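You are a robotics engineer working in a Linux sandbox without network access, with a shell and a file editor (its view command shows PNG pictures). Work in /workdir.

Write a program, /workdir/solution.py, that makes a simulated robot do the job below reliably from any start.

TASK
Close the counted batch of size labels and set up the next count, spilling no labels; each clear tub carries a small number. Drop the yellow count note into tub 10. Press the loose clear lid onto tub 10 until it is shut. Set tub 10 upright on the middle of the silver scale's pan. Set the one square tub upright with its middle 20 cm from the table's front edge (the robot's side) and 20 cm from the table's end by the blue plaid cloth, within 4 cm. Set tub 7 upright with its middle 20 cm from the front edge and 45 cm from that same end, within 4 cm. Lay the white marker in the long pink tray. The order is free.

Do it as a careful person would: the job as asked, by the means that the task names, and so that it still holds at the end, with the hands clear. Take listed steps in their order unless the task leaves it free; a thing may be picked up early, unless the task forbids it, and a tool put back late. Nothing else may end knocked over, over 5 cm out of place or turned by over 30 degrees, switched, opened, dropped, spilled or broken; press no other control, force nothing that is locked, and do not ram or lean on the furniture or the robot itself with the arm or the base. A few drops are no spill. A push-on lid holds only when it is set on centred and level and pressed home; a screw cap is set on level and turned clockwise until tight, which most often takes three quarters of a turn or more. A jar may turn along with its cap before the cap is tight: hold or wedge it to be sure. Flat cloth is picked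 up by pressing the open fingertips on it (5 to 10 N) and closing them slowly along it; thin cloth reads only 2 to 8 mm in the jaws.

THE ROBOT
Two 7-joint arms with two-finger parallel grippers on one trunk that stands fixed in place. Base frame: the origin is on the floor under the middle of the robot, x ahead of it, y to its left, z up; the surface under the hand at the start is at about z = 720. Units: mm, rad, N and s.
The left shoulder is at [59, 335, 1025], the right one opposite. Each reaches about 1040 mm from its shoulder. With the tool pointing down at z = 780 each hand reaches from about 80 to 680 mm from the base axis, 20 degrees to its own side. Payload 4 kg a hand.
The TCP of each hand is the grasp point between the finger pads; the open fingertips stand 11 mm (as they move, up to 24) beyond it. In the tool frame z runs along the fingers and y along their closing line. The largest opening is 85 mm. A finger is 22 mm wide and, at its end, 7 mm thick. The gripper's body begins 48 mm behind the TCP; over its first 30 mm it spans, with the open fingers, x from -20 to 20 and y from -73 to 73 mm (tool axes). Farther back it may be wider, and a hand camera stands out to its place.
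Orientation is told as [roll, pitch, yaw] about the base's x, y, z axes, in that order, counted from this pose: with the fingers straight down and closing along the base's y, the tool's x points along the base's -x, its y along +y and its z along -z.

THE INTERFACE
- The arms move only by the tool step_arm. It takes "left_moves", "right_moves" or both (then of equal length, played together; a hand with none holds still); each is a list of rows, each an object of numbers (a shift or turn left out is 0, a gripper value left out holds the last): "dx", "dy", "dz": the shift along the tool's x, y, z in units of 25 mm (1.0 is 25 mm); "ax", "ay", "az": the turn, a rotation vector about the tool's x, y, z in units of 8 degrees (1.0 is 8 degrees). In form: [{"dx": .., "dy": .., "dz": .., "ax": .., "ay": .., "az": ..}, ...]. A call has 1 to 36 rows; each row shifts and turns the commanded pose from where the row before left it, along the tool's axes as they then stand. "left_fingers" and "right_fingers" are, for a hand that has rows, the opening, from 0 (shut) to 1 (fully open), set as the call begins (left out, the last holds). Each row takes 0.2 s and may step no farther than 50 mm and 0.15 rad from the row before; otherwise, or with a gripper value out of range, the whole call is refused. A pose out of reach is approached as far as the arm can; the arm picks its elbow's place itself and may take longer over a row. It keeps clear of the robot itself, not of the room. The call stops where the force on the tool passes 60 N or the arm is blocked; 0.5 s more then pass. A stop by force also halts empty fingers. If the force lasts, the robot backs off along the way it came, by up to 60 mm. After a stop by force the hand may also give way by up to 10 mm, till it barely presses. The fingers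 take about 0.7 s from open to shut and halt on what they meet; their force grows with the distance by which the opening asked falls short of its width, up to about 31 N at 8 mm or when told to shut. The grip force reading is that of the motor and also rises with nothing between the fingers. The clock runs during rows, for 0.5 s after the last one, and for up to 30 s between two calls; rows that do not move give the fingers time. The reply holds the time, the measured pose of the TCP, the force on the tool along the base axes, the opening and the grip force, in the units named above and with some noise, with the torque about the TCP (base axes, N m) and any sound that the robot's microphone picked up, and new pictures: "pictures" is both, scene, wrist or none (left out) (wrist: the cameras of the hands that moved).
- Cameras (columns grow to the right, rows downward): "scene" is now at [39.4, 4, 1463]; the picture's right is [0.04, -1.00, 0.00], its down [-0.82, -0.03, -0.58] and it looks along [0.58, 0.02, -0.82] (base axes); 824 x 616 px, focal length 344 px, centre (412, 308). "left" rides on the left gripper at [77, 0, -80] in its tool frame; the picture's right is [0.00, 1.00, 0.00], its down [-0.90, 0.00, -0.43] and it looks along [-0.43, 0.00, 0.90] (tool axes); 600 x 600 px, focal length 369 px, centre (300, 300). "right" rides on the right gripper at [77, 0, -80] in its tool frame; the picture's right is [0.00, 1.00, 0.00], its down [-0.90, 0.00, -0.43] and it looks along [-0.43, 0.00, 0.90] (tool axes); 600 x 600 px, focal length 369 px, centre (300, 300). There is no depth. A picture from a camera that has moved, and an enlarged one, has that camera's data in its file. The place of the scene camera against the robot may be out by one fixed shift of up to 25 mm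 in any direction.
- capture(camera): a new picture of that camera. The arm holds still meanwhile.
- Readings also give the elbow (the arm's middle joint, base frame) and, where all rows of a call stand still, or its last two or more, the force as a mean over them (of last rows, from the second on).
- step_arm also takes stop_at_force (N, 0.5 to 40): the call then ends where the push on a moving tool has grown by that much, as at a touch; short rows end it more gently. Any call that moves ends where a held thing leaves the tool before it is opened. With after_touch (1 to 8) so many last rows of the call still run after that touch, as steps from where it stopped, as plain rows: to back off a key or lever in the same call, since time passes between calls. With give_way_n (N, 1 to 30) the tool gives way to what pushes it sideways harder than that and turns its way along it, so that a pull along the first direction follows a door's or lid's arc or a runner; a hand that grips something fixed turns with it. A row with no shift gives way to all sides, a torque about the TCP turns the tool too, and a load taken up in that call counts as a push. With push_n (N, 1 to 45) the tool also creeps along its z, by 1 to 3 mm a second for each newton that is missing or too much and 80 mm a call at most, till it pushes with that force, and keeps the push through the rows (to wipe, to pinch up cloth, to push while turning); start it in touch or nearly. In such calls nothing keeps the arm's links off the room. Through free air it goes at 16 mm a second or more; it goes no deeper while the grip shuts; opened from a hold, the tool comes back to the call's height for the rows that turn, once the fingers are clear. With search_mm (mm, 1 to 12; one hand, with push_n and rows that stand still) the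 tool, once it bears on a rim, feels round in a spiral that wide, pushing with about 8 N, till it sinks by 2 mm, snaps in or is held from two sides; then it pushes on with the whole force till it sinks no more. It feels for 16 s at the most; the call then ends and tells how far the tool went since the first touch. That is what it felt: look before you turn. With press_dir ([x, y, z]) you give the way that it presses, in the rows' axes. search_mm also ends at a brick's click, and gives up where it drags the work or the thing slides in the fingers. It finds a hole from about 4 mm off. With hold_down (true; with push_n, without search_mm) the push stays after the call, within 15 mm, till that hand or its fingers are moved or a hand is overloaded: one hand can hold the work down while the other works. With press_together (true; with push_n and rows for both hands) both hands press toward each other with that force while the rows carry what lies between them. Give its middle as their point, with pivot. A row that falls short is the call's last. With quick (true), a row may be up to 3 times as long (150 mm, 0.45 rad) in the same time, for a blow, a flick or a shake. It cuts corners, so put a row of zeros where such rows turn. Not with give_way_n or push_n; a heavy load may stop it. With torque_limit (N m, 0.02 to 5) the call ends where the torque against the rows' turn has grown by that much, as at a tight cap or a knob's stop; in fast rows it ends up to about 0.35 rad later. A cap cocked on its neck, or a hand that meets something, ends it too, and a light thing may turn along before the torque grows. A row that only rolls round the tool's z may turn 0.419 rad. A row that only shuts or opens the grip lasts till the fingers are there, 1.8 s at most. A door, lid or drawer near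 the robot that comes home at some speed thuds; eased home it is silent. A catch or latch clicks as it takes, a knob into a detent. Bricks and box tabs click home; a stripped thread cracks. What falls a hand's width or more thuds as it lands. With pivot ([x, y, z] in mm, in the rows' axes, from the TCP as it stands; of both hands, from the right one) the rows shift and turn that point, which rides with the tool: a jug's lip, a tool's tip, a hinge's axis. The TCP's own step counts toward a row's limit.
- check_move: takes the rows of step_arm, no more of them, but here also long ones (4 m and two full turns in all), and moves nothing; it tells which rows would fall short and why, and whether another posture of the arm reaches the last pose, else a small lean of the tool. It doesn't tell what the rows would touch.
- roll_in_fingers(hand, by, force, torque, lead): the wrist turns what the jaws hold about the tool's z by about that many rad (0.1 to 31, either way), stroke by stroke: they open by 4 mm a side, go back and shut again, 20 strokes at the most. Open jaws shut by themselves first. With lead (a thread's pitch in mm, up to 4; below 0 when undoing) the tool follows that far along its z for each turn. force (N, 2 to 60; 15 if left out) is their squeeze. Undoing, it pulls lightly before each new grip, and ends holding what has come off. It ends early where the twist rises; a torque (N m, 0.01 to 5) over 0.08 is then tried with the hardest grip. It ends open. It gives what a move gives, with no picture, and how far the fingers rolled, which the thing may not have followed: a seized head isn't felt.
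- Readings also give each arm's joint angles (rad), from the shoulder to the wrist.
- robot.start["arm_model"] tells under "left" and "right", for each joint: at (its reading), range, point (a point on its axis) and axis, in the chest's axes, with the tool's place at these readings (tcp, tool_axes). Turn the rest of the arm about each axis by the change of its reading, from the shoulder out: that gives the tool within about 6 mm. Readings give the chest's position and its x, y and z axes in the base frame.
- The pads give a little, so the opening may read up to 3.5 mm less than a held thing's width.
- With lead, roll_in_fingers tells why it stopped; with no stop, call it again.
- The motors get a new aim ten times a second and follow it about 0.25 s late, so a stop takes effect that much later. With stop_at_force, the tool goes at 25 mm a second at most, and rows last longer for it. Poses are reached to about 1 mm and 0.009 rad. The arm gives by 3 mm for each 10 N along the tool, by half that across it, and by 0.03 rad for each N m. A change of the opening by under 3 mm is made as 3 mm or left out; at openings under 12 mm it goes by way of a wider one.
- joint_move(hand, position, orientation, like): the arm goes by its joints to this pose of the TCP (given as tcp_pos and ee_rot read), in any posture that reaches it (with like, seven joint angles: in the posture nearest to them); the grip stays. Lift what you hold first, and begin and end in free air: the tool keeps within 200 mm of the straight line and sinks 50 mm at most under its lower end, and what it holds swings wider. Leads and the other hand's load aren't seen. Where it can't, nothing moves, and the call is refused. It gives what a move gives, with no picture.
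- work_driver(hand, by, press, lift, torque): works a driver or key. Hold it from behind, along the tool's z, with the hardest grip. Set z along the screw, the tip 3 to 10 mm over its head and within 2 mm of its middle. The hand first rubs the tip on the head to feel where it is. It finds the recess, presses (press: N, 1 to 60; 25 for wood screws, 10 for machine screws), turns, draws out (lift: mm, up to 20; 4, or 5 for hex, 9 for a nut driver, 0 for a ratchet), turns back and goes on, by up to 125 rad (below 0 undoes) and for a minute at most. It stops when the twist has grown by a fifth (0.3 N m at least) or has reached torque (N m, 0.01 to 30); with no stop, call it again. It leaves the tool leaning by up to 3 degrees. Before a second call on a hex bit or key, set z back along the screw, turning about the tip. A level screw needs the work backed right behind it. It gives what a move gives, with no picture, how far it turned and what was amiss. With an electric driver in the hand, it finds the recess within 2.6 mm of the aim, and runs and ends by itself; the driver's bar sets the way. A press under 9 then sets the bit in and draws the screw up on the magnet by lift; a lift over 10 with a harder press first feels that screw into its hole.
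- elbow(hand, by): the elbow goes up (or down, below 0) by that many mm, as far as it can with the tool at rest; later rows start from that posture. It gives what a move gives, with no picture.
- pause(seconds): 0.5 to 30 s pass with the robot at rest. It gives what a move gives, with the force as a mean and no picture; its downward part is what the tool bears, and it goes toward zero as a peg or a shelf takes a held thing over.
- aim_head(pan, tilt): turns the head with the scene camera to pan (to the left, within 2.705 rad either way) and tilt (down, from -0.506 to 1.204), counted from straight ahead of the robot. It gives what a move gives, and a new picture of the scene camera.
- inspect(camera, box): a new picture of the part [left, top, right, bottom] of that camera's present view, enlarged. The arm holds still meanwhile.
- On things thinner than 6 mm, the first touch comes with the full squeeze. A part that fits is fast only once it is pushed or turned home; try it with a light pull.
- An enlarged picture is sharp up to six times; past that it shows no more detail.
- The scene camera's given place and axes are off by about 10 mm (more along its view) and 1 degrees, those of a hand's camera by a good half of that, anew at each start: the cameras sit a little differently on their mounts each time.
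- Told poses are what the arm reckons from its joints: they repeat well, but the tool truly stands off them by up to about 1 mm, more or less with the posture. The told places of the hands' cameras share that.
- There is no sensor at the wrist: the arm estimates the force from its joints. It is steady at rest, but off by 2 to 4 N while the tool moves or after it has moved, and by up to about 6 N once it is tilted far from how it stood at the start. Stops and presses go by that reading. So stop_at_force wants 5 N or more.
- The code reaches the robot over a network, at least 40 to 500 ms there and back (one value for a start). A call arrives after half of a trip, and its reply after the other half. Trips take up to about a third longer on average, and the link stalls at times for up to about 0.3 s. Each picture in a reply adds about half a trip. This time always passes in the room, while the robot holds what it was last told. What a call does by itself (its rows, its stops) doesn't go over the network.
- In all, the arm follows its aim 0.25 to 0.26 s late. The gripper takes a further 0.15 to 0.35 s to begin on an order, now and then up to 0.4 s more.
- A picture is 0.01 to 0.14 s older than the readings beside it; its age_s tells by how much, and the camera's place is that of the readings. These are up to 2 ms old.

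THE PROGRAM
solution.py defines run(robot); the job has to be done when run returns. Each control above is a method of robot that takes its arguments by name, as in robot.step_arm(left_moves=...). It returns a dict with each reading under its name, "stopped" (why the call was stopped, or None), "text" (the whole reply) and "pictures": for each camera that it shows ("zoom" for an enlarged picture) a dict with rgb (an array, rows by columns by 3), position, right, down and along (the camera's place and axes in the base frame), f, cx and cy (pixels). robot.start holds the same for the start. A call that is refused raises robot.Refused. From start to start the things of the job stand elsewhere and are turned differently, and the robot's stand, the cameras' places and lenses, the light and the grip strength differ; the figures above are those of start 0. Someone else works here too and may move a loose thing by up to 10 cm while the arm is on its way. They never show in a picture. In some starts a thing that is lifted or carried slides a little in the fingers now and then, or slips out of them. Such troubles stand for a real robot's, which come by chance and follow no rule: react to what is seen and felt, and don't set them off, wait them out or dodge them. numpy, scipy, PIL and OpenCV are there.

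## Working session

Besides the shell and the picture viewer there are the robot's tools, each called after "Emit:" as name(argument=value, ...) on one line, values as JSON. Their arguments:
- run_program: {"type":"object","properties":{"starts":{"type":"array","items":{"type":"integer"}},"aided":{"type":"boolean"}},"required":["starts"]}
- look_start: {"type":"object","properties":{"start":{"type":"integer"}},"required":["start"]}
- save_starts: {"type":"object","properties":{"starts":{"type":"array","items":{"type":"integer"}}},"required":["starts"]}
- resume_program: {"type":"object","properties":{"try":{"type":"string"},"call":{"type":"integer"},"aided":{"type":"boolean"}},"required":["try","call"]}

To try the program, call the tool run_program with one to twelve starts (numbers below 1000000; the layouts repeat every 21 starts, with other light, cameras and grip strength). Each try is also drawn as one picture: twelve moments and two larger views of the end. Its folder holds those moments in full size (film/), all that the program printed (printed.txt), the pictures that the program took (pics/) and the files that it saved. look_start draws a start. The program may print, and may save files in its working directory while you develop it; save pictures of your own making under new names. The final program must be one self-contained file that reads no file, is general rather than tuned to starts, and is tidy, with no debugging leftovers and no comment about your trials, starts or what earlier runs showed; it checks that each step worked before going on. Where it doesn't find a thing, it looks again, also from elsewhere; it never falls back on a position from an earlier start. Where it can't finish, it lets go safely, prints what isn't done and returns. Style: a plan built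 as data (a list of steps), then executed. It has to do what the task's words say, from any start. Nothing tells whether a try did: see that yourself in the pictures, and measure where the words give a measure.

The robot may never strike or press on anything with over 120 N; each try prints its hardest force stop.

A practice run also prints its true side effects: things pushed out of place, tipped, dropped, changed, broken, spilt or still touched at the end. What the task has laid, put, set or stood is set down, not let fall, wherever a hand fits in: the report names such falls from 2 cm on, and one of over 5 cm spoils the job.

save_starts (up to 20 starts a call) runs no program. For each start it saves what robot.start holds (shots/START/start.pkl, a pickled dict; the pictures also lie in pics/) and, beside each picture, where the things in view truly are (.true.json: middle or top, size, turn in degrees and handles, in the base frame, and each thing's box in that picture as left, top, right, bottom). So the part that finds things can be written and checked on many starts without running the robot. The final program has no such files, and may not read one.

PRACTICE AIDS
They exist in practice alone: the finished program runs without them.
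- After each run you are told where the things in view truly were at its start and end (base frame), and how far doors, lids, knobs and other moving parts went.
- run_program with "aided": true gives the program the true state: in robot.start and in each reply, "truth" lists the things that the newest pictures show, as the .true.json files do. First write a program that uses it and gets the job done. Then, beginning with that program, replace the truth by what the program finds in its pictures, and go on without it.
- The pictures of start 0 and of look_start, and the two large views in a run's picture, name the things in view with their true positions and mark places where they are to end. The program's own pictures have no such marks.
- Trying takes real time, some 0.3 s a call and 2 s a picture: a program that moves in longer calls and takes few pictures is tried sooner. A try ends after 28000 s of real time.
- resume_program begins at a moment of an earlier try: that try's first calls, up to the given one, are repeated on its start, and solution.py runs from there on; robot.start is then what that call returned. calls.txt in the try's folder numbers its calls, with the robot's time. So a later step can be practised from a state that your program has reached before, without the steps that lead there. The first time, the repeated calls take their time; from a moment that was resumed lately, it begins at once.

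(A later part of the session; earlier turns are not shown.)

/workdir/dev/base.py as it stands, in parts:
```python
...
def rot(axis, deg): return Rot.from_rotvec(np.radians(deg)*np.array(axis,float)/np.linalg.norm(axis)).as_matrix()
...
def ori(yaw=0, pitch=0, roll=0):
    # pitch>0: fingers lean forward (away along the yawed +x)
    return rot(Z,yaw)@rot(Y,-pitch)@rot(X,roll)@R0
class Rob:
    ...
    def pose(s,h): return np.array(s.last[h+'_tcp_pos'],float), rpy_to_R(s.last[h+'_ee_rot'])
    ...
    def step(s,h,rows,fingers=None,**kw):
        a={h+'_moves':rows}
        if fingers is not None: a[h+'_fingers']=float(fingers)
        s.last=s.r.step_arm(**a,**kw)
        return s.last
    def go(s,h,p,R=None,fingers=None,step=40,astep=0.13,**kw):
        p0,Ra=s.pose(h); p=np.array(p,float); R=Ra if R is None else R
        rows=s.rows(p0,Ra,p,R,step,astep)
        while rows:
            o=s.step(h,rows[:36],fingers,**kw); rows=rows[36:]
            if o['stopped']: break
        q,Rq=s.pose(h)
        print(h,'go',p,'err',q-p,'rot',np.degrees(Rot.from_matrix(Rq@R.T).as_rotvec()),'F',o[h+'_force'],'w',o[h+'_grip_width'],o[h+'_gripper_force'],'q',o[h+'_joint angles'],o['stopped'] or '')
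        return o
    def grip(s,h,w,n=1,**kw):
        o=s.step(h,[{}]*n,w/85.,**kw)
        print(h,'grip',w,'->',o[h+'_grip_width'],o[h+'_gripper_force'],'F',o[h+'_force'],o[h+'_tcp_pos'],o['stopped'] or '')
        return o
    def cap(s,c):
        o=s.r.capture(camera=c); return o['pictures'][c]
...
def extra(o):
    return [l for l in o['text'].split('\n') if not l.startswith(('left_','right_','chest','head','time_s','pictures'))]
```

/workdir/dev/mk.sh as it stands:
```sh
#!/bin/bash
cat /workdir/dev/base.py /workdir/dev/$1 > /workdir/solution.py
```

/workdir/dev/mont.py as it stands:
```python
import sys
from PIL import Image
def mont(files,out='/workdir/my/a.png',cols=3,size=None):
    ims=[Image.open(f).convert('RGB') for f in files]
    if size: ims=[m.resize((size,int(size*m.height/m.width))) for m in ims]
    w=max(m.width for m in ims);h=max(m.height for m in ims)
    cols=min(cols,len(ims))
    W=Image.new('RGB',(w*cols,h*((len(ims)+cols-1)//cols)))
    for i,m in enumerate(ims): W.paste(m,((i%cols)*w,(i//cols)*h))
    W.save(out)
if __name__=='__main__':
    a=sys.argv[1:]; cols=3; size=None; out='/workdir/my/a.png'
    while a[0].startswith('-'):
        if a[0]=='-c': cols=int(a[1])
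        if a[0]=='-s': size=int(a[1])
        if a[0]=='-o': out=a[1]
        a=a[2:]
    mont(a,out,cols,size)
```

```bash
cd /workdir; cut -c1-230 runs/005_start10/printed.txt | head -44; python3 dev/mont.py -c 3 -s 600 runs/005_start10/pics/*zoom*.png
```

```text
left go [ 450.  300. 1000.] err [-1.1 -0.5  0.6] rot [0. 0. 0.] F [-1.5, -0.2, 0.7] w 85.3 0.1 q [-0.305, 0.281, -0.489, 1.719, 0.141, 1.176, 2.92] 
right go [740. -84. 900.] err [-0.5 -0.5  0.7] rot [ 0.    0.1  -0.11] F [0.7, 0.1, 0.4] w 85.3 0.0 q [0.129, 1.066, -0.819, 0.829, 0.874, 1.258, 2.402] 
["right joints allow a turn about the tool's z of: [5.934, -0.698]"]
right go [660. -84. 820.] err [ 0.8  0.4 -1.7] rot [ 0.09 -0.01 -0.05] F [0.9, -2.7, 0.3] w 85.3 0.0 q [0.38, 0.806, -0.227, 1.691, 1.398, 0.445, 1.398] 
["right joints allow a turn about the tool's z of: [6.283, -1.571]"]
right go [ 500. -200.  950.] err [ 0.  -0.6  0.3] rot [-0.06 -0.52  0.4 ] F [0.2, -2.1, -0.9] w 85.3 0.1 q [-0.302, 0.628, -0.965, 1.593, 0.55, 1.204, 2.375] 
right go [390.  32. 880.] err [1.4 0.5 2.3] rot [ 0.    0.23 -0.11] F [1.0, -1.5, -0.5] w 85.3 0.0 q [0.34, 0.757, -0.838, 1.574, 0.611, 1.091, 1.806] 
["right joints allow a turn about the tool's z of: [6.283, -1.571]"]
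right go [ 390. -110.  800.] err [-1.1  4.1  1.9] rot [-0.76  1.11 -3.37] F [0.7, -1.1, 1.5] w 85.3 0.1 q [-0.642, 1.592, -1.672, 2.231, 1.557, 1.066, 3.053] 
['right hand out of reach, approached as far as the arm can: row 13 (row 13: joint 7 at its end (1 is at the shoulder); short by 5.0 mm and 0.052 rad)', "right joints allow a turn about the tool's z of: [6.283, 0.0]"]
right go [ 450. -200.  950.] err [-0.4  1.3 -0.4] rot [-0.17 -0.12  0.4 ] F [1.3, -0.3, 0.2] w 85.3 0.0 q [-0.48, 0.951, -1.613, 1.742, 0.955, 1.508, 1.895] 
left go [600. 206. 830.] err [ 0.4  0.1 -0.4] rot [-0.19  0.22  0.04] F [0.3, 1.2, 2.4] w 85.3 0.2 q [0.695, 0.668, 0.522, 2.075, 0.747, -0.162, 2.002] 
["left joints allow a turn about the tool's z of: [1.92, -6.283]"]
left go [ 500.  250. 1000.] err [-1.  -0.2  0.6] rot [ 0.11 -0.52 -0.11] F [0.0, 0.5, 1.8] w 85.3 0.1 q [-0.239, 0.433, -0.621, 1.546, 0.265, 1.239, 2.721] 
left go [ 500.  250. 1000.] err [ 0.   0.1 -0.2] rot [-0.06  0.23 -0.08] F [-1.0, 2.6, 1.0] w 85.3 0.0 q [-0.431, 0.555, -0.984, 1.522, 0.468, 1.321, 3.065] 
["left joints allow a turn about the tool's z of: [0.524, -6.283]"]
left go [ 500.  250. 1000.] err [ 0.1  0.1 -0.2] rot [-0.21  0.01  0.18] F [0.9, -0.6, 0.9] w 85.3 0.0 q [-0.525, 1.082, -1.824, 1.524, 1.077, 1.812, 3.061] 
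["left joints allow a turn about the tool's z of: [0.0, -6.283]"]
left go [ 500.  250. 1000.] err [-0.7 -1.  -1.4] rot [ 0.    0.   22.79] F [0.8, 0.1, 0.5] w 85.3 0.0 q [-0.438, 1.26, -2.058, 1.531, 1.239, 2.046, 3.063] 
['left hand out of reach, approached as far as the arm can: row 2 (row 2: joint 6, 7 at its end (1 is at the shoulder); short by 1.0 mm and 0.087 rad)', "left joints allow a turn about the tool's z of: [0.0, -6.283]"]
left go [ 500.  250. 1000.] err [-1.9 -1.  -1.1] rot [ 0.12 -0.01 52.79] F [0.9, 0.4, 0.4] w 85.3 0.1 q [-0.44, 1.258, -2.058, 1.534, 1.237, 2.046, 3.06] 
['left hand out of reach, approached as far as the arm can: row 1 (row 1: joint 6, 7 at its end (1 is at the shoulder); short by 1.0 mm and 0.105 rad)', "left joints allow a turn about the tool's z of: [0.0, -6.283]"]
left go [ 500.  250. 1000.] err [-0.2  0.   0.2] rot [ 0.41 -0.49 -0.39] F [1.0, 0.1, -0.1] w 85.3 0.1 q [-0.466, 1.208, -1.993, 1.534, 1.201, 1.979, 2.972] 
["left joints allow a turn about the tool's z of: [0.0, -6.283]"]
left go [ 500.  250. 1000.] err [0.2 0.4 0. ] rot [-0.11  0.11  0.4 ] F [0.3, 1.9, 0.8] w 85.3 0.1 q [-0.552, 0.984, -1.696, 1.522, 0.983, 1.703, 2.086] 
["left joints allow a turn about the tool's z of: [1.047, -5.934]"]
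left go [ 500.  250. 1000.] err [ 0.4 -0.5  0.1] rot [-0.16  0.29 -0.41] F [0.3, -1.5, 2.2] w 85.3 0.0 q [-0.56, 0.831, -1.485, 1.517, 0.822, 1.545, 1.187] 
["left joints allow a turn about the tool's z of: [2.094, -4.887]"]
left go [ 500.  250. 1000.] err [-0.2  0.5  0.2] rot [-0.01  0.13  0.32] F [-0.8, 2.2, 2.2] w 85.3 0.2 q [-0.522, 0.667, -1.229, 1.522, 0.632, 1.403, 0.295] 
["left joints allow a turn about the tool's z of: [3.142, -3.84]"]
left go [ 500.  250. 1000.] err [ 0.1 -0.3 -0.1] rot [ 0.    0.   -0.09] F [0.0, 0.8, 2.3] w 85.3 0.1 q [-0.421, 0.543, -0.962, 1.529, 0.454, 1.309, -0.59] 
["left joints allow a turn about the tool's z of: [4.189, -2.793]"]
left go [ 500.  250. 1000.] err [0.2 0.1 0.3] rot [-0.06 -0.1  -0.21] F [-0.3, -0.6, -0.5] w 85.3 0.1 q [-0.276, 0.454, -0.681, 1.534, 0.293, 1.255, -1.491] 
["left joints allow a turn about the tool's z of: [5.236, -1.745]"]
right go [ 500. -250. 1000.] err [ 0.5 -0.5  0. ] rot [ 0.09  0.15 -0.19] F [-2.5, 0.9, -0.6] w 85.3 0.1 q [-0.564, 0.876, -1.552, 1.52, 0.873, 1.588, 1.66] 
["right joints allow a turn about the tool's z of: [5.411, -1.571]"]
right go [ 500. -250. 1000.] err [-0.3  0.1 -0.6] rot [-0.08 -0.31  0.07] F [-1.0, -0.5, 0.8] w 85.3 0.0 q [-0.56, 0.792, -1.438, 1.531, 0.789, 1.504, 1.206] 
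["right joints allow a turn about the tool's z of: [4.887, -2.094]"]
right go [ 500. -250. 1000.] err [ 0.3 -0.3  0. ] rot [ 0.23  0.4  -0.01] F [0.0, -1.4, 0.0] w 85.3 0.0 q [-0.536, 0.709, -1.297, 1.517, 0.677, 1.436, 0.782] 
["right joints allow a turn about the tool's z of: [4.363, -2.618]"]
right go [ 500. -250. 1000.] err [-0.2 -0.1  0.2] rot [-0.11 -0.2   0.02] F [-1.3, -1.2, -1.2] w 85.3 0.0 q [-0.503, 0.628, -1.166, 1.529, 0.588, 1.37, 0.337] 
["right joints allow a turn about the tool's z of: [3.84, -3.142]"]
right go [ 500. -250. 1000.] err [0.  0.  0.5] rot [-0.09  0.15  0.01] F [-0.2, -1.7, -0.1] w 85.3 0.1 q [-0.555, 0.789, -1.429, 1.518, 0.78, 1.51, 1.215] 
["right joints allow a turn about the tool's z of: [4.887, -2.094]"]
```

View /workdir/my/a.png

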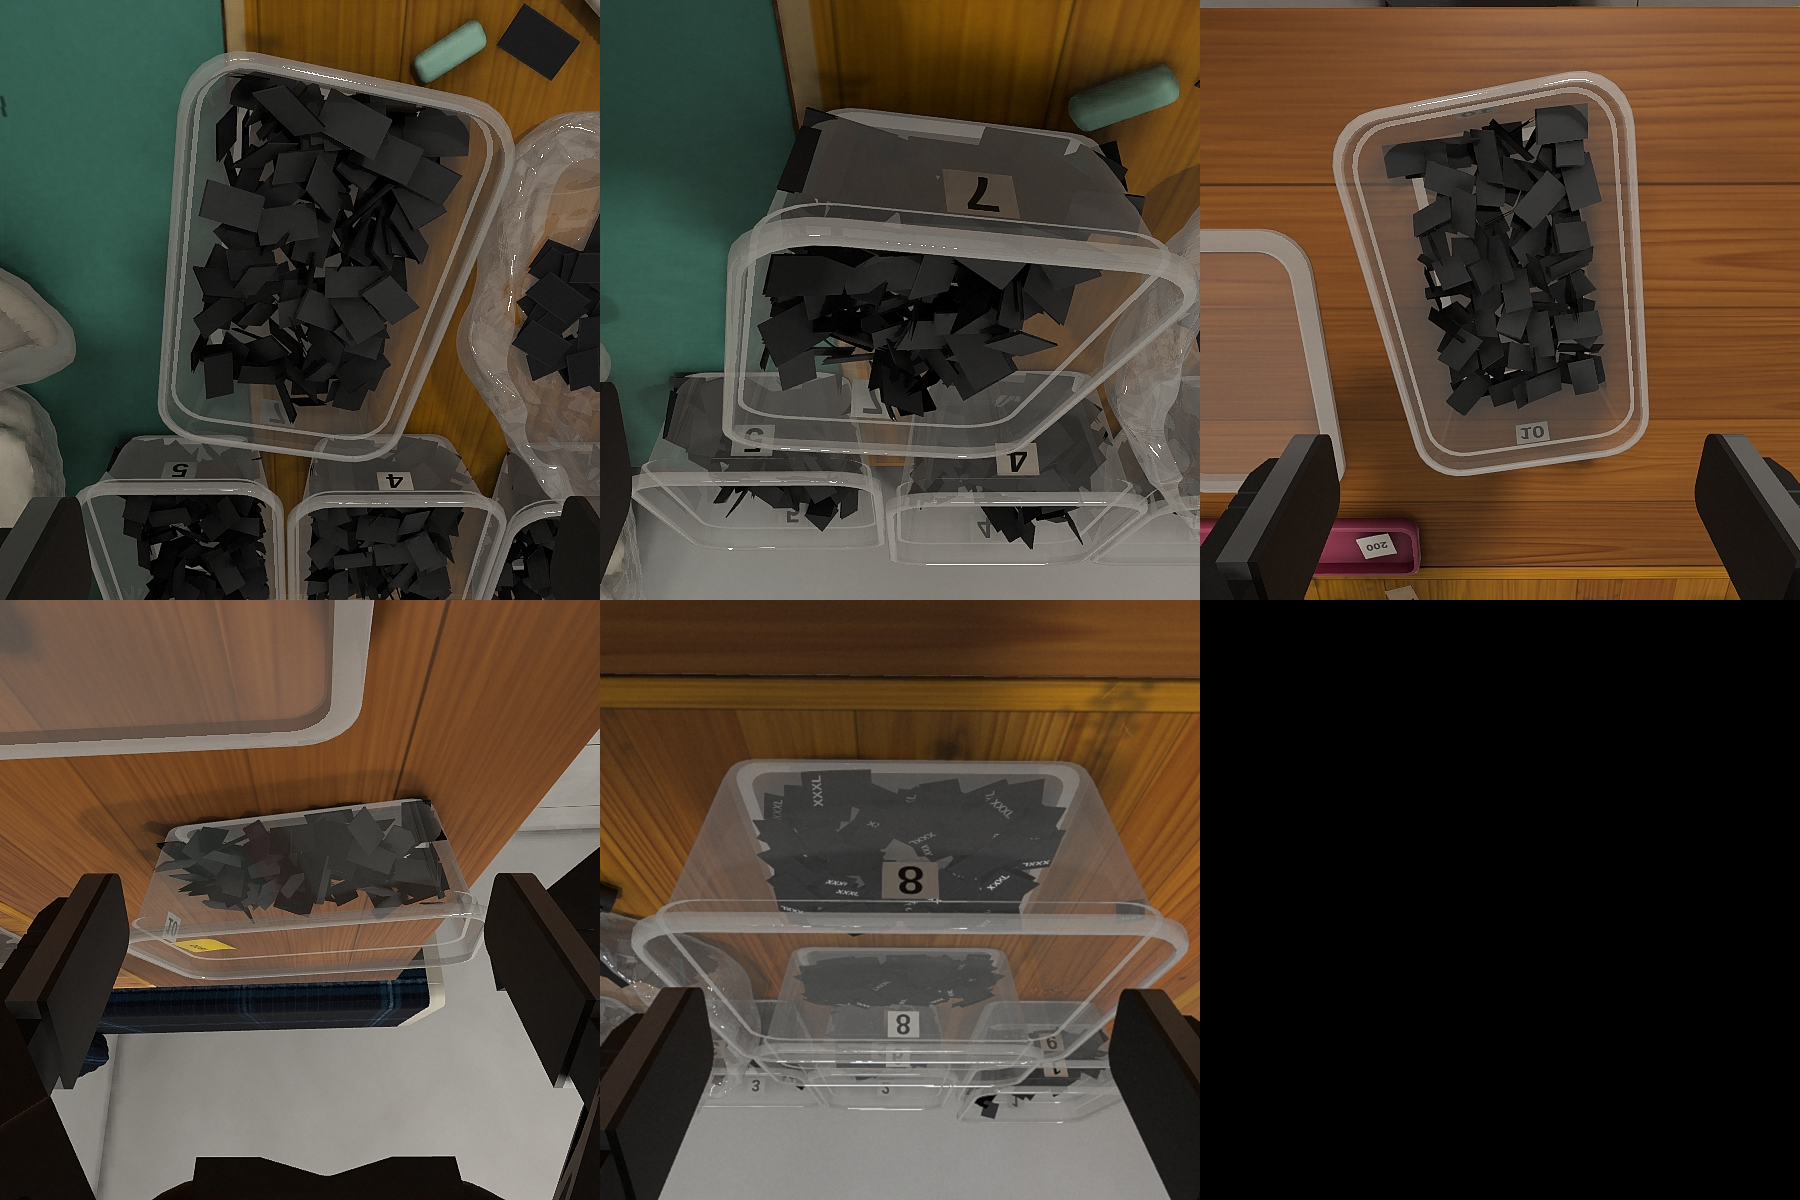

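```bash
cd /workdir; cat >> dev/base.py <<'E'
def truth(o,name):
    t=o.get('truth') or []
    if isinstance(t,dict): t=t.get('things',t)
    return [x for x in t if x['name']==name]
def show(r,h,*names):
    o=r.r.capture(camera=h)
    for n in names:
        for t in truth(o,n)[:1]: print('   TRUTH',{k:v for k,v in t.items() if k in('name','centre','yaw','tilt','own_corners','lies_open','foot_top_z')})
    return o['pictures'][h]
E
cat > dev/e3.py <<'E'
def run(robot):
    r=Rob(robot); h='left'
    R=ori(19)
    r.go(h,[490,260,790],R,fingers=0)
    pic=show(r,h,'count note')
    o=r.go(h,[490,260,735],R,stop_at_force=6,step=5)
    print(extra(o))
    o=r.step(h,[{}]*3,push_n=4); print(o[h+'_tcp_pos'],o[h+'_force'],extra(o))
    show(r,h,'count note')
    p,_=r.pose(h)
    o=r.go(h,p+[-60,0,0],R,step=10,push_n=4); print(extra(o))
    show(r,h,'count note')
    p,_=r.pose(h)
    o=r.go(h,p+[-100,0,0],R,step=10,push_n=4); print(extra(o))
    show(r,h,'count note')
    p,_=r.pose(h)
    r.go(h,p+[0,0,50],R)
    show(r,h,'count note')
E
dev/mk.sh e3.py
```

```text
(no output)
```

Emit:
run_program(starts=[10], aided=true)

```text
start 10: the program ran to its end; ended at 17 s after 11 calls; force stops 0; side effects: none; picture: runs/006_start10/film.png
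truly, at the start (base frame, mm): count note middle [490.0, 260.0, 721.0], its own corners [[461.0, 273.0, 722.0], [476.0, 232.0, 722.0], [519.0, 247.0, 720.0], [504.0, 288.0, 720.0]], 100% lying open; number 10 tub middle [390.0, 32.0, 749.0], turned -80.0 degrees; kitchen scale pan top [438.0, -300.0, 738.0], turned -90.0 degrees; marker pen middle [684.0, 8.0, 727.0], turned -37.0 degrees; pen tray top [575.0, -235.0, 724.0], turned -90.0 degrees; number 7 tub middle [778.0, -84.0, 742.0], turned -101.0 degrees; square number 8 tub middle [700.0, 206.0, 756.0], turned -90.0 degrees; kitchen scale middle [420.0, -300.0, 729.0], turned -90.0 degrees; tub lid middle [450.0, -120.0, 723.0], turned -90.0 degrees; kitchen scale tare button middle [334.0, -355.0, 739.0], slid to -0.0 (shut 0.0, open 2.0); xxxl size label middle [647.0, 243.0, 727.0], its own corners [[653.0, 256.0, 725.0], [639.0, 254.0, 725.0], [642.0, 230.0, 727.0], [656.0, 232.0, 728.0]], 100% lying open; xxxl size label middle [655.0, 236.0, 730.0], its own corners [[659.0, 222.0, 731.0], [668.0, 232.0, 733.0], [652.0, 249.0, 728.0], [642.0, 239.0, 728.0]], 100% lying open; xxxl size label middle [650.0, 214.0, 729.0], its own corners [[659.0, 224.0, 730.0], [645.0, 227.0, 729.0], [641.0, 203.0, 728.0], [654.0, 201.0, 730.0]], 100% lying open; xxxl size label middle [657.0, 208.0, 731.0], its own corners [[649.0, 197.0, 732.0], [643.0, 209.0, 732.0], [665.0, 219.0, 730.0], [671.0, 206.0, 730.0]], 100% lying open; xxxl size label middle [642.0, 182.0, 728.0], its own corners [[648.0, 194.0, 730.0], [636.0, 193.0, 725.0], [635.0, 170.0, 726.0], [648.0, 170.0, 733.0]], 100% lying open; xxxl size label middle [661.0, 207.0, 732.0], its own corners [[648.0, 205.0, 733.0], [657.0, 194.0, 734.0], [675.0, 210.0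, 730.0], [665.0, 221.0, 731.0]], 100% lying open
truly, at the end (base frame, mm): count note middle [328.0, 259.0, 721.0], its own corners [[299.0, 273.0, 722.0], [313.0, 231.0, 722.0], [357.0, 246.0, 720.0], [342.0, 288.0, 720.0]], 100% lying open; number 10 tub middle [390.0, 32.0, 749.0], turned -80.0 degrees; kitchen scale pan top [438.0, -300.0, 738.0], turned -90.0 degrees; marker pen middle [684.0, 8.0, 727.0], turned -37.0 degrees; pen tray top [575.0, -235.0, 724.0], turned -90.0 degrees; number 7 tub middle [778.0, -84.0, 742.0], turned -101.0 degrees; square number 8 tub middle [700.0, 206.0, 756.0], turned -90.0 degrees; xxxl size label middle [642.0, 182.0, 728.0], its own corners [[648.0, 194.0, 730.0], [636.0, 193.0, 725.0], [635.0, 170.0, 726.0], [648.0, 170.0, 733.0]], 100% lying open; xxxl size label middle [650.0, 214.0, 729.0], its own corners [[659.0, 224.0, 730.0], [645.0, 227.0, 729.0], [641.0, 203.0, 728.0], [654.0, 201.0, 730.0]], 100% lying open; xxxl size label middle [655.0, 236.0, 730.0], its own corners [[659.0, 222.0, 731.0], [668.0, 232.0, 733.0], [652.0, 249.0, 728.0], [642.0, 239.0, 728.0]], 100% lying open; xxl size label middle [651.0, 198.0, 727.0], its own corners [[653.0, 184.0, 726.0], [640.0, 190.0, 725.0], [649.0, 212.0, 728.0], [662.0, 206.0, 728.0]], 100% lying open; xxxl size label middle [648.0, 174.0, 729.0], its own corners [[644.0, 187.0, 727.0], [657.0, 185.0, 731.0], [653.0, 161.0, 731.0], [640.0, 163.0, 728.0]], 100% lying open; xxxl size label middle [657.0, 208.0, 731.0], its own corners [[649.0, 197.0, 732.0], [643.0, 209.0, 732.0], [665.0, 219.0, 730.0], [671.0, 206.0, 730.0]], 100% lying open; xxxl size label middle [661.0, 207.0, 732.0], its own corners [[648.0, 205.0, 733.0], [657.0, 194.0, 734.0], [675.0, 210.0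, 730.0], [665.0, 221.0, 731.0]], 100% lying open; xxxl size label middle [659.0, 199.0, 729.0], its own corners [[661.0, 185.0, 729.0], [649.0, 190.0, 729.0], [657.0, 213.0, 729.0], [670.0, 207.0, 729.0]], 100% lying open; xxxl size label middle [656.0, 165.0, 727.0], its own corners [[665.0, 175.0, 728.0], [652.0, 178.0, 726.0], [647.0, 155.0, 726.0], [660.0, 152.0, 727.0]], 100% lying open
truly, parts that move: kitchen scale tare button slides from 0 (shut) to 2 (open) mm: -0 at the start, -0 to -0 on the way, -0 at the end
left go [490. 260. 790.] err [-0.4  0.2 -0.4] rot [ 0.15 -0.07  0.02] F [-0.5, 1.2, 2.0] w 0.0 20.2 q [-0.037, 0.682, -0.288, 1.874, 0.312, 0.628, 2.365] 
   TRUTH {'name': 'count note', 'centre': [490.0, 260.0, 721.0], 'own_corners': [[461.0, 273.0, 722.0], [476.0, 232.0, 722.0], [519.0, 247.0, 720.0], [504.0, 288.0, 720.0]], 'lies_open': 1.0}
left go [490. 260. 735.] err [0.4 0.3 9.9] rot [ 0.15 -0.07  0.02] F [-0.4, 0.3, 1.8] w 0.0 20.5 q [-0.01, 0.775, -0.25, 1.892, 0.36, 0.518, 2.325] stopped in row 11 (left hand): the force on the tool changed by as much as was asked; the commanded pose now lies on the row's line, as far along as the tool got
["left joints allow a turn about the tool's z of: [1.396, -6.283]", "stopped in row 11 (left hand): the force on the tool changed by as much as was asked; the commanded pose now lies on the row's line, as far along as the tool got"]
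[489.5, 260.2, 744.9] [0.4, 0.3, 3.9] ["left joints allow a turn about the tool's z of: [1.396, -6.283]"]
   TRUTH {'name': 'count note', 'centre': [490.0, 260.0, 720.0], 'own_corners': [[461.0, 273.0, 721.0], [475.0, 231.0, 721.0], [519.0, 246.0, 720.0], [504.0, 288.0, 720.0]], 'lies_open': 1.0}
left go [429.5 260.2 744.9] err [ 0.1 -0.3 -0.2] rot [0.03 0.25 0.08] F [1.2, -0.7, 4.7] w 0.0 19.7 q [0.024, 0.709, -0.222, 2.089, 0.387, 0.384, 2.251] 
["left joints allow a turn about the tool's z of: [1.571, -6.283]"]
   TRUTH {'name': 'count note', 'centre': [429.0, 259.0, 720.0], 'own_corners': [[400.0, 272.0, 721.0], [415.0, 231.0, 722.0], [458.0, 246.0, 720.0], [444.0, 288.0, 720.0]], 'lies_open': 1.0}
left go [329.6 259.9 744.7] err [-1.3  0.   0.1] rot [-0.11 -0.04  0.08] F [0.4, 1.4, 1.9] w 0.0 19.6 q [0.185, 0.625, -0.084, 2.416, 0.445, 0.112, 2.114] 
["left joints allow a turn about the tool's z of: [1.92, -6.283]"]
   TRUTH {'name': 'count note', 'centre': [328.0, 259.0, 720.0], 'own_corners': [[300.0, 273.0, 721.0], [314.0, 231.0, 721.0], [357.0, 246.0, 720.0], [343.0, 288.0, 720.0]], 'lies_open': 1.0}
left go [328.3 259.9 794.8] err [ 0.   0.5 -0.8] rot [-0.11 -0.04  0.08] F [-0.6, 0.1, 1.5] w 0.0 19.8 q [0.04, 0.471, -0.271, 2.381, 0.387, 0.326, 2.159] 
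   TRUTH {'name': 'count note', 'centre': [328.0, 259.0, 721.0], 'own_corners': [[299.0, 273.0, 722.0], [313.0, 231.0, 722.0], [357.0, 246.0, 720.0], [342.0, 288.0, 720.0]], 'lies_open': 1.0}
```

```bash
cd /workdir; python3 - <<'E'
s=open('dev/base.py').read()
s=s.replace("""return [l for l in o['text'].split('\\n') if not l.startswith(('left_','right_','chest','head','time_s','pictures'))]""","""return [l[:200] for l in o['text'].split('\\n') if not l.startswith(('left_','right_','chest','head','time_s','pictures','left joints','right joints','stopped in'))] or ''""")
s=s.replace("'q',o[h+'_joint angles'],o['stopped'] or '')","'q',np.array(o[h+'_joint angles']),(o['stopped'] or '')[:70],extra(o))")
s=s.replace("o[h+'_tcp_pos'],o['stopped'] or '')","o[h+'_tcp_pos'],(o['stopped'] or '')[:70],extra(o))")
open('dev/base.py','w').write(s)
E
cat > dev/e3.py <<'E'
def run(robot):
    r=Rob(robot); h='left'
    R=ori(19)
    c=np.array([490,260,720.]); off=np.array([0,-8,0.])
    r.go(h,c+rot(Z,19)@off+[0,0,35],R,fingers=0)
    o=r.go(h,c+rot(Z,19)@off+[0,0,15],R,stop_at_force=6,step=5)
    p,_=r.pose(h)
    e=np.array([400,494,p[2]])+off
    o=r.go(h,e,ori(0),step=15,push_n=4)
    r.go(h,e+[0,0,60],ori(0))
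    show(r,h,'count note')
    th=65
    R=ori(0,0,-th); u=R[:,2]; print(u)
    T=np.array([400,503,722.])-24.2*u
    r.go(h,T-40*u+[0,0,50],R,fingers=30/85)
    show(r,h,'count note')
    r.go(h,T-40*u,R)
    r.go(h,T,R,step=10,stop_at_force=8)
    show(r,h,'count note')
    r.grip(h,0)
    show(r,h,'count note'); r.cap('scene')
    r.go(h,T+[0,0,15],R,step=10)
    r.go(h,T+[0,-100,80],R,step=20)
    show(r,h,'count note')
    r.go(h,[420,200,850],ori(0),step=20)
    show(r,h,'count note')
    r.go(h,[390,32,850],ori(10),step=20)
    r.go(h,[390,32,800],ori(10),step=20)
    show(r,h,'count note')
    r.grip(h,25,3)
    show(r,h,'count note')
    r.go(h,[390,32,880],ori(10),step=20,fingers=1)
    show(r,h,'count note','number 10 tub')
E
dev/mk.sh e3.py
```

```text
(no output)
```

Emit:
run_program(starts=[10], aided=true)

```text
start 10: the program ran to its end; ended at 39 s after 25 calls; force stops 0; side effects: none; picture: runs/007_start10/film.png
truly, at the start (base frame, mm): count note middle [490.0, 260.0, 721.0], its own corners [[461.0, 273.0, 722.0], [476.0, 232.0, 722.0], [519.0, 247.0, 720.0], [504.0, 288.0, 720.0]], 100% lying open; number 10 tub middle [390.0, 32.0, 749.0], turned -80.0 degrees; kitchen scale pan top [438.0, -300.0, 738.0], turned -90.0 degrees; marker pen middle [684.0, 8.0, 727.0], turned -37.0 degrees; pen tray top [575.0, -235.0, 724.0], turned -90.0 degrees; number 7 tub middle [778.0, -84.0, 742.0], turned -101.0 degrees; square number 8 tub middle [700.0, 206.0, 756.0], turned -90.0 degrees; kitchen scale middle [420.0, -300.0, 729.0], turned -90.0 degrees; tub lid middle [450.0, -120.0, 723.0], turned -90.0 degrees; kitchen scale tare button middle [334.0, -355.0, 739.0], slid to -0.0 (shut 0.0, open 2.0); xxxl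 size label middle [647.0, 243.0, 727.0], its own corners [[653.0, 256.0, 725.0], [639.0, 254.0, 725.0], [642.0, 230.0, 727.0], [656.0, 232.0, 728.0]], 100% lying open; xxxl size label middle [655.0, 236.0, 730.0], its own corners [[659.0, 222.0, 731.0], [668.0, 232.0, 733.0], [652.0, 249.0, 728.0], [642.0, 239.0, 728.0]], 100% lying open; xxxl size label middle [650.0, 214.0, 729.0], its own corners [[659.0, 224.0, 730.0], [645.0, 227.0, 729.0], [641.0, 203.0, 728.0], [654.0, 201.0, 730.0]], 100% lying open; xxxl size label middle [657.0, 208.0, 731.0], its own corners [[649.0, 197.0, 732.0], [643.0, 209.0, 732.0], [665.0, 219.0, 730.0], [671.0, 206.0, 730.0]], 100% lying open; xxxl size label middle [642.0, 182.0, 728.0], its own corners [[648.0, 194.0, 730.0], [636.0, 193.0, 725.0], [635.0, 170.0, 726.0], [648.0, 170.0, 733.0]], 100% lying open; xxxl size label middle [661.0, 207.0, 732.0], its own corners [[648.0, 205.0, 733.0], [657.0, 194.0, 734.0], [675.0, 210.0, 730.0], [665.0, 221.0, 731.0]], 100% lying open
truly, at the end (base frame, mm): count note middle [400.0, 494.0, 721.0], its own corners [[377.0, 515.0, 722.0], [377.0, 471.0, 722.0], [423.0, 472.0, 720.0], [423.0, 516.0, 720.0]], 100% lying open; number 10 tub middle [390.0, 32.0, 749.0], turned -80.0 degrees; kitchen scale pan top [438.0, -300.0, 738.0], turned -90.0 degrees; marker pen middle [684.0, 8.0, 727.0], turned -37.0 degrees; pen tray top [575.0, -235.0, 724.0], turned -90.0 degrees; number 7 tub middle [778.0, -84.0, 742.0], turned -101.0 degrees; square number 8 tub middle [700.0, 206.0, 756.0], turned -90.0 degrees; tub lid middle [450.0, -120.0, 723.0], turned -90.0 degrees; count slip middle [576.0, -53.0, 724.0], its own corners [[565.0, -45.0, 725.0], [570.0, -66.0, 725.0], [588.0,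 -62.0, 725.0], [583.0, -40.0, 725.0]], 100% lying open; tape tag middle [633.0, -40.0, 721.0], turned -72.0 degrees; xxxl size label middle [642.0, 182.0, 728.0], its own corners [[648.0, 194.0, 730.0], [636.0, 193.0, 725.0], [635.0, 170.0, 726.0], [648.0, 170.0, 733.0]], 100% lying open; xxxl size label middle [648.0, 174.0, 729.0], its own corners [[644.0, 187.0, 727.0], [657.0, 185.0, 731.0], [653.0, 161.0, 731.0], [640.0, 163.0, 728.0]], 100% lying open; xxxl size label middle [649.0, 176.0, 728.0], its own corners [[659.0, 167.0, 730.0], [662.0, 181.0, 730.0], [640.0, 185.0, 725.0], [637.0, 172.0, 725.0]], 100% lying open; xxxl size label middle [656.0, 165.0, 727.0], its own corners [[665.0, 175.0, 728.0], [652.0, 178.0, 726.0], [647.0, 155.0, 726.0], [660.0, 152.0, 727.0]], 100% lying open; xxxl size label middle [669.0, 157.0, 730.0], its own corners [[680.0, 166.0, 730.0], [682.0, 153.0, 730.0], [659.0, 148.0, 729.0], [656.0, 162.0, 731.0]], 100% lying open; xxxl size label middle [670.0, 161.0, 729.0], its own corners [[683.0, 156.0, 728.0], [681.0, 170.0, 730.0], [658.0, 166.0, 731.0], [659.0, 153.0, 728.0]], 100% lying open
truly, parts that move: kitchen scale tare button slides from 0 (shut) to 2 (open) mm: -0 at the start, -0 to -0 on the way, -0 at the end
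)']
   TRUTH {'name': 'count note', 'centre': [400.0, 494.0, 721.0], 'own_corners': [[377.0, 515.0, 722.0], [377.0, 471.0, 722.0], [423.0, 472.0, 720.0], [423.0, 516.0, 720.0]], 'lies_open': 1.0}
left grip 0 -> 0.0 19.8 F [-0.7, 3.0, 0.8] [399.3, 539.2, 765.2]  
   TRUTH {'name': 'count note', 'centre': [400.0, 494.0, 721.0], 'own_corners': [[377.0, 515.0, 722.0], [377.0, 471.0, 722.0], [423.0, 472.0, 720.0], [423.0, 516.0, 720.0]], 'lies_open': 1.0}
left go [400.   524.93 747.23] err [-0.2  -2.63  1.07] rot [0.08 0.17 0.17] F [-0.4, 2.6, -1.1] w 0.0 20.0 q [-1.34  2.16 -2.18  1.23  1.15  2.05  3.06]  
left go [400.   424.93 812.23] err [-0.4   2.37 -1.23] rot [-0.09  0.23 -0.29] F [-0.5, 3.6, 0.8] w 0.0 20.2 q [-1.43  2.   -1.85  1.58  0.87  1.67  2.89]  
   TRUTH {'name': 'count note', 'centre': [400.0, 494.0, 721.0], 'own_corners': [[377.0, 515.0, 722.0], [377.0, 471.0, 722.0], [423.0, 472.0, 720.0], [423.0, 516.0, 720.0]], 'lies_open': 1.0}
left go [420. 200. 850.] err [0.  0.5 1.2] rot [-0.11 -0.52  0.11] F [-0.4, 0.7, 1.9] w 0.0 20.2 q [-0.46  1.16 -1.59  1.98  1.19  1.42  1.64]  
   TRUTH {'name': 'count note', 'centre': [400.0, 494.0, 721.0], 'own_corners': [[377.0, 515.0, 722.0], [377.0, 471.0, 722.0], [423.0, 472.0, 720.0], [423.0, 516.0, 720.0]], 'lies_open': 1.0}
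left go [390.  32. 850.] err [-1.  -0.2  0.1] rot [ 0.08  0.19 -0.2 ] F [-0.7, 1.9, 3.1] w 0.0 20.2 q [ 0.01  1.14 -1.48  1.77  1.16  1.4   1.25]  
left go [390.  32. 800.] err [ 0.4 -0.3  0.3] rot [-0.04  0.23 -0.32] F [0.8, 0.4, 1.0] w 0.0 20.2 q [ 0.02  1.21 -1.4   1.81  1.25  1.33  1.21]  
   TRUTH {'name': 'count note', 'centre': [400.0, 494.0, 721.0], 'own_corners': [[377.0, 515.0, 722.0], [377.0, 471.0, 722.0], [423.0, 472.0, 720.0], [423.0, 516.0, 720.0]], 'lies_open': 1.0}
left grip 25 -> 24.8 0.0 F [0.5, 1.2, 1.9] [390.5, 32.0, 800.0]  
   TRUTH {'name': 'count note', 'centre': [400.0, 494.0, 721.0], 'own_corners': [[377.0, 515.0, 722.0], [377.0, 471.0, 722.0], [423.0, 472.0, 720.0], [423.0, 516.0, 720.0]], 'lies_open': 1.0}
left go [390.  32. 880.] err [0.1 0.1 0.7] rot [-0.26 -0.16 -0.32] F [-1.5, 0.7, 1.2] w 85.3 0.1 q [-0.01  1.09 -1.51  1.74  1.1   1.44  1.28]  
   TRUTH {'name': 'count note', 'centre': [400.0, 494.0, 721.0], 'own_corners': [[377.0, 515.0, 722.0], [377.0, 471.0, 722.0], [423.0, 472.0, 720.0], [423.0, 516.0, 720.0]], 'lies_open': 1.0}
   TRUTH {'name': 'number 10 tub', 'centre': [390.0, 32.0, 749.0], 'yaw': -80.0, 'tilt': 0, 'foot_top_z': [720.0, 778.0]}
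```

```bash
cd /workdir; head -14 runs/007_start10/printed.txt | cut -c1-420
```

```text
left go [492.6  252.44 755.  ] err [-0.8  -0.14  0.4 ] rot [0.11 0.04 0.02] F [-1.0, 1.6, 2.1] w 0.0 20.2 q [ 0.    0.76 -0.25  1.88  0.34  0.55  2.33]  
left go [492.6  252.44 735.  ] err [ 0.2  -0.04 10.  ] rot [0.   0.   0.08] F [-1.4, -0.5, 1.9] w 0.0 20.3 q [ 0.01  0.78 -0.25  1.88  0.35  0.53  2.32] stopped in row 4 (left hand): the force on the tool changed by as much 
left go [400. 486. 745.] err [ 0.6 -0.1 -0.2] rot [-0.23 -0.11  0.11] F [-0.5, -1.1, 5.4] w 0.0 19.8 q [-0.71  0.74 -0.39  2.09  0.65  0.43  2.96]  
left go [400. 486. 805.] err [-0.4 -0.1 -1.3] rot [ 0.23 -0.11 -0.11] F [0.4, 0.5, -0.3] w 0.0 20.3 q [-0.91  0.66 -0.68  2.06  0.69  0.65  2.91]  
   TRUTH {'name': 'count note', 'centre': [400.0, 494.0, 721.0], 'own_corners': [[377.0, 515.0, 722.0], [377.0, 471.0, 722.0], [423.0, 472.0, 720.0], [423.0, 516.0, 720.0]], 'lies_open': 1.0}
[ 0.   -0.91 -0.42]
left go [400.   561.18 799.13] err [-1.3  -4.38  0.57] rot [3.06 0.18 0.22] F [0.3, 2.3, 0.5] w 29.9 0.1 q [-1.37  2.   -2.12  1.18  1.04  2.05  3.06]  ['left hand out of reach, approached as far as the arm can: row 9 (row 9: joint 6, 7 at its end (1 is at the shoulder); short by 5.0 mm and 0.052 rad)']
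   TRUTH {'name': 'count note', 'centre': [400.0, 494.0, 721.0], 'own_corners': [[377.0, 515.0, 722.0], [377.0, 471.0, 722.0], [423.0, 472.0, 720.0], [423.0, 516.0, 720.0]], 'lies_open': 1.0}
left go [400.   561.18 749.13] err [-0.8  -5.38 46.17] rot [3.18 0.29 0.22] F [0.0, 2.9, 0.7] w 29.9 0.1 q [-1.37  2.01 -2.11  1.18  1.05  2.05  3.06]  ['left hand out of reach, approached as far as the arm can: row 1 (row 1: joint 6, 7 at its end (1 is at the shoulder); short by 22.0 mm and 0.017 rad)']
left go [400.   524.93 732.23] err [-0.7  14.07 32.67] rot [1.57 0.18 0.8 ] F [-0.9, 2.6, 0.8] w 29.9 0.0 q [-1.36  2.1  -2.15  1.21  1.12  2.05  3.06]  ['left hand out of reach, approached as far as the arm can: row 5 (row 5: joint 6, 7 at its end (1 is at the shoulder); short by 9.0 mm and 0.017 rad)']
   TRUTH {'name': 'count note', 'centre': [400.0, 494.0, 721.0], 'own_corners': [[377.0, 515.0, 722.0], [377.0, 471.0, 722.0], [423.0, 472.0, 720.0], [423.0, 516.0, 720.0]], 'lies_open': 1.0}
left grip 0 -> 0.0 19.8 F [-0.7, 3.0, 0.8] [399.3, 539.2, 765.2]  
   TRUTH {'name': 'count note', 'centre': [400.0, 494.0, 721.0], 'own_corners': [[377.0, 515.0, 722.0], [377.0, 471.0, 722.0], [423.0, 472.0, 720.0], [423.0, 516.0, 720.0]], 'lies_open': 1.0}
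left go [400.   524.93 747.23] err [-0.2  -2.63  1.07] rot [0.08 0.17 0.17] F [-0.4, 2.6, -1.1] w 0.0 20.0 q [-1.34  2.16 -2.18  1.23  1.15  2.05  3.06]  
```

```bash
cd /workdir; cat > dev/kin.py <<'E'
import numpy as np, pickle, sys
sys.path.insert(0,'/workdir/dev')
from base import *
from scipy.optimize import least_squares
d=pickle.load(open('/workdir/shots/10/start.pkl','rb'))
def rodr(a,t):
    K=np.array([[0,-a[2],a[1]],[a[2],0,-a[0]],[-a[1],a[0],0]]); return np.eye(3)+np.sin(t)*K+(1-np.cos(t))*K@K
class Kin:
    def __init__(s,h):
        m=d['arm_model'][h]; s.at=np.array(m['at']); s.rng=np.array(m['range'])
        c=np.array(d['chest position']); s.P=np.array(m['point'])+c; s.A=np.array(m['axis']); s.A/=np.linalg.norm(s.A,axis=1)[:,None]
        s.tcp=np.array(m['tcp'])+c; s.T=np.array(m['tool_axes']).T
    def fk(s,q,full=False):
        R=np.eye(3);t=np.zeros(3);Ps=[];As=[]
        for i in range(7):
            Ps.append(R@s.P[i]+t);As.append(R@s.A[i])
            Ri=rodr(s.A[i],q[i]-s.at[i]); t=R@(s.P[i]-Ri@s.P[i])+t; R=R@Ri
        if full: return R@s.tcp+t,R@s.T,np.array(Ps),np.array(As)
        return R@s.tcp+t,R@s.T
    def ik(s,p,R,q,it=60,pull=0.3):
        q=np.array(q,float); mid=s.rng.mean(1); half=(s.rng[:,1]-s.rng[:,0])/2
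        for k in range(it):
            t,T,Ps,As=s.fk(q,True)
            e=np.r_[(p-t)/300,Rot.from_matrix(R@T.T).as_rotvec()]
            J=np.vstack([np.cross(As,t-Ps).T/300,As.T])
            Jp=J.T@np.linalg.inv(J@J.T+1e-4*np.eye(6))
            g=-((q-mid)/half)**7
            dq=Jp@e+(np.eye(7)-Jp@J)@g*pull*(k<it-8)
            q=np.clip(q+dq*min(1,0.4/max(1e-9,abs(dq).max())),s.rng[:,0],s.rng[:,1])
        t,T=s.fk(q)
        ok=np.linalg.norm(t-p)<1 and np.linalg.norm(Rot.from_matrix(R@T.T).as_rotvec())<0.01
        return q,ok,np.minimum(q-s.rng[:,0],s.rng[:,1]-q).min()
E
cat > dev/k1.py <<'E'
from kin import *
K=Kin('left')
print(K.fk([-1.34,2.16,-2.18,1.23,1.15,2.05,3.06])[0])
def track(path,q):
    out=[]
    for (p0,Ra),(p1,Rb) in zip(path,path[1:]):
        rv=Rot.from_matrix(Ra.T@Rb).as_rotvec()
        for f in np.linspace(0,1,8)[1:]:
            q,ok,m=K.ik(p0+f*(p1-p0),Ra@Rot.from_rotvec(rv*f).as_matrix(),q,20)
    return q,ok,m
for ye in (450,550):
  for x in (350,450,550):
    for th in (45,60,75):
        R=ori(0,0,-th)@rot(Z,180)
        T=np.array([x,ye+3,722.])-24.2*R[:,2]
        q,ok,m=track([K.fk(K.at),(np.array([450,300,900.]),ori(90)),(np.array([450,400,850.]),ori(179)),(T,R)],K.at)
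        print(ye,x,th,q,ok,round(m,2),K.fk(q,True)[2][3])
E
cd dev; python3 k1.py
```

```text
[400.69 521.27 750.66]
450 350 45 [-1.13  1.05 -0.36  1.78 -0.22  0.97  1.03] True 0.75 [ 209.76  660.34 1237.88]
450 350 60 [-1.18  1.24 -0.37  1.57 -0.24  1.25  1.08] True 0.79 [ 204.44  699.63 1164.27]
450 350 75 [-1.22  1.45 -0.39  1.36 -0.26  1.51  1.09] True 0.53 [ 198.66  723.4  1078.99]
450 450 45 [-0.97  1.12 -0.38  1.52 -0.26  1.09  0.89] True 0.95 [ 269.26  643.73 1211.21]
450 450 60 [-1.03  1.31 -0.41  1.31 -0.3   1.35  0.94] True 0.69 [ 263.63  681.3  1134.67]
450 450 75 [-1.07  1.53 -0.48  1.08 -0.32  1.61  0.93] True 0.43 [ 256.98  701.11 1045.18]
450 550 45 [-0.81  1.23 -0.38  1.18 -0.28  1.25  0.75] True 0.79 [ 327.12  621.2  1169.11]
450 550 60 [-0.87  1.43 -0.45  0.94 -0.33  1.51  0.78] True 0.53 [ 322.39  652.94 1086.62]
450 550 75 [-0.89  1.67 -0.56  0.64 -0.35  1.79  0.74] True 0.25 [318.99 659.38 987.37]
550 350 45 [-1.18  1.11 -0.29  1.47 -0.17  1.24  1.06] True 0.8 [ 199.6   680.06 1211.65]
550 350 60 [-1.22  1.32 -0.33  1.22 -0.19  1.54  1.07] True 0.5 [ 194.15  714.46 1130.27]
550 350 75 [-1.25  1.55 -0.42  0.94 -0.18  1.83  1.02] True 0.21 [ 185.66  731.31 1034.4 ]
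550 450 45 [-1.02  1.21 -0.33  1.21 -0.21  1.35  0.92] True 0.69 [ 258.9   668.21 1176.47]
550 450 60 [-1.07  1.43 -0.4   0.92 -0.23  1.66  0.91] True 0.39 [ 253.53  698.14 1087.72]
550 450 75 [-1.08  1.69 -0.54  0.57 -0.23  1.98  0.84] True 0.06 [251.6  701.76 979.71]
550 550 45 [-0.87  1.35 -0.35  0.82 -0.23  1.53  0.77] True 0.51 [ 319.77  647.32 1118.53]
550 550 60 [-0.88  1.63 -0.46  0.37 -0.27  1.91  0.73] True 0.14 [ 323.1   657.61 1004.48]
550 550 75 [-0.88  1.85 -0.58  0.05 -0.32  2.04  0.62] False 0.0 [314.17 646.37 913.97]
```

```bash
cd /workdir; cat > dev/e3.py <<'E'
def run(robot):
    r=Rob(robot); h='left'
    r.go(h,[480,260,900],ori(100),fingers=0)
    R=ori(199)
    c=np.array([490,260,720.]); off=np.array([0,-8,0.])
    r.go(h,c+rot(Z,19)@off+[0,0,35],R,fingers=0)
    o=r.go(h,c+rot(Z,19)@off+[0,0,15],R,stop_at_force=6,step=5)
    p,_=r.pose(h)
    e=np.array([380,494,p[2]])+off
    o=r.go(h,e,ori(180),step=15,push_n=4)
    r.go(h,e+[0,0,60],ori(180))
    show(r,h,'count note')
    th=62
    R=rot(X,-th)@ori(180); u=R[:,2]; print(u)
    T=np.array([380,503,722.])-24.2*u
    r.go(h,T-40*u+[0,0,50],R,fingers=30/85)
    r.go(h,T-40*u,R)
    r.go(h,T,R,step=10,stop_at_force=8)
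    show(r,h,'count note')
    r.grip(h,0)
    show(r,h,'count note'); r.cap('scene')
    r.go(h,T+[0,0,15],R,step=10)
    r.go(h,T+[0,-100,80],R,step=20)
    show(r,h,'count note')
    r.go(h,[420,200,850],ori(180),step=20)
    show(r,h,'count note')
    r.go(h,[390,32,850],ori(100),step=20)
    r.go(h,[390,32,800],ori(100),step=20)
    show(r,h,'count note')
    r.grip(h,25,3)
    show(r,h,'count note')
    r.go(h,[390,32,880],ori(100),step=20,fingers=1)
    show(r,h,'count note','number 10 tub')
E
dev/mk.sh e3.py
```

```text
(no output)
```

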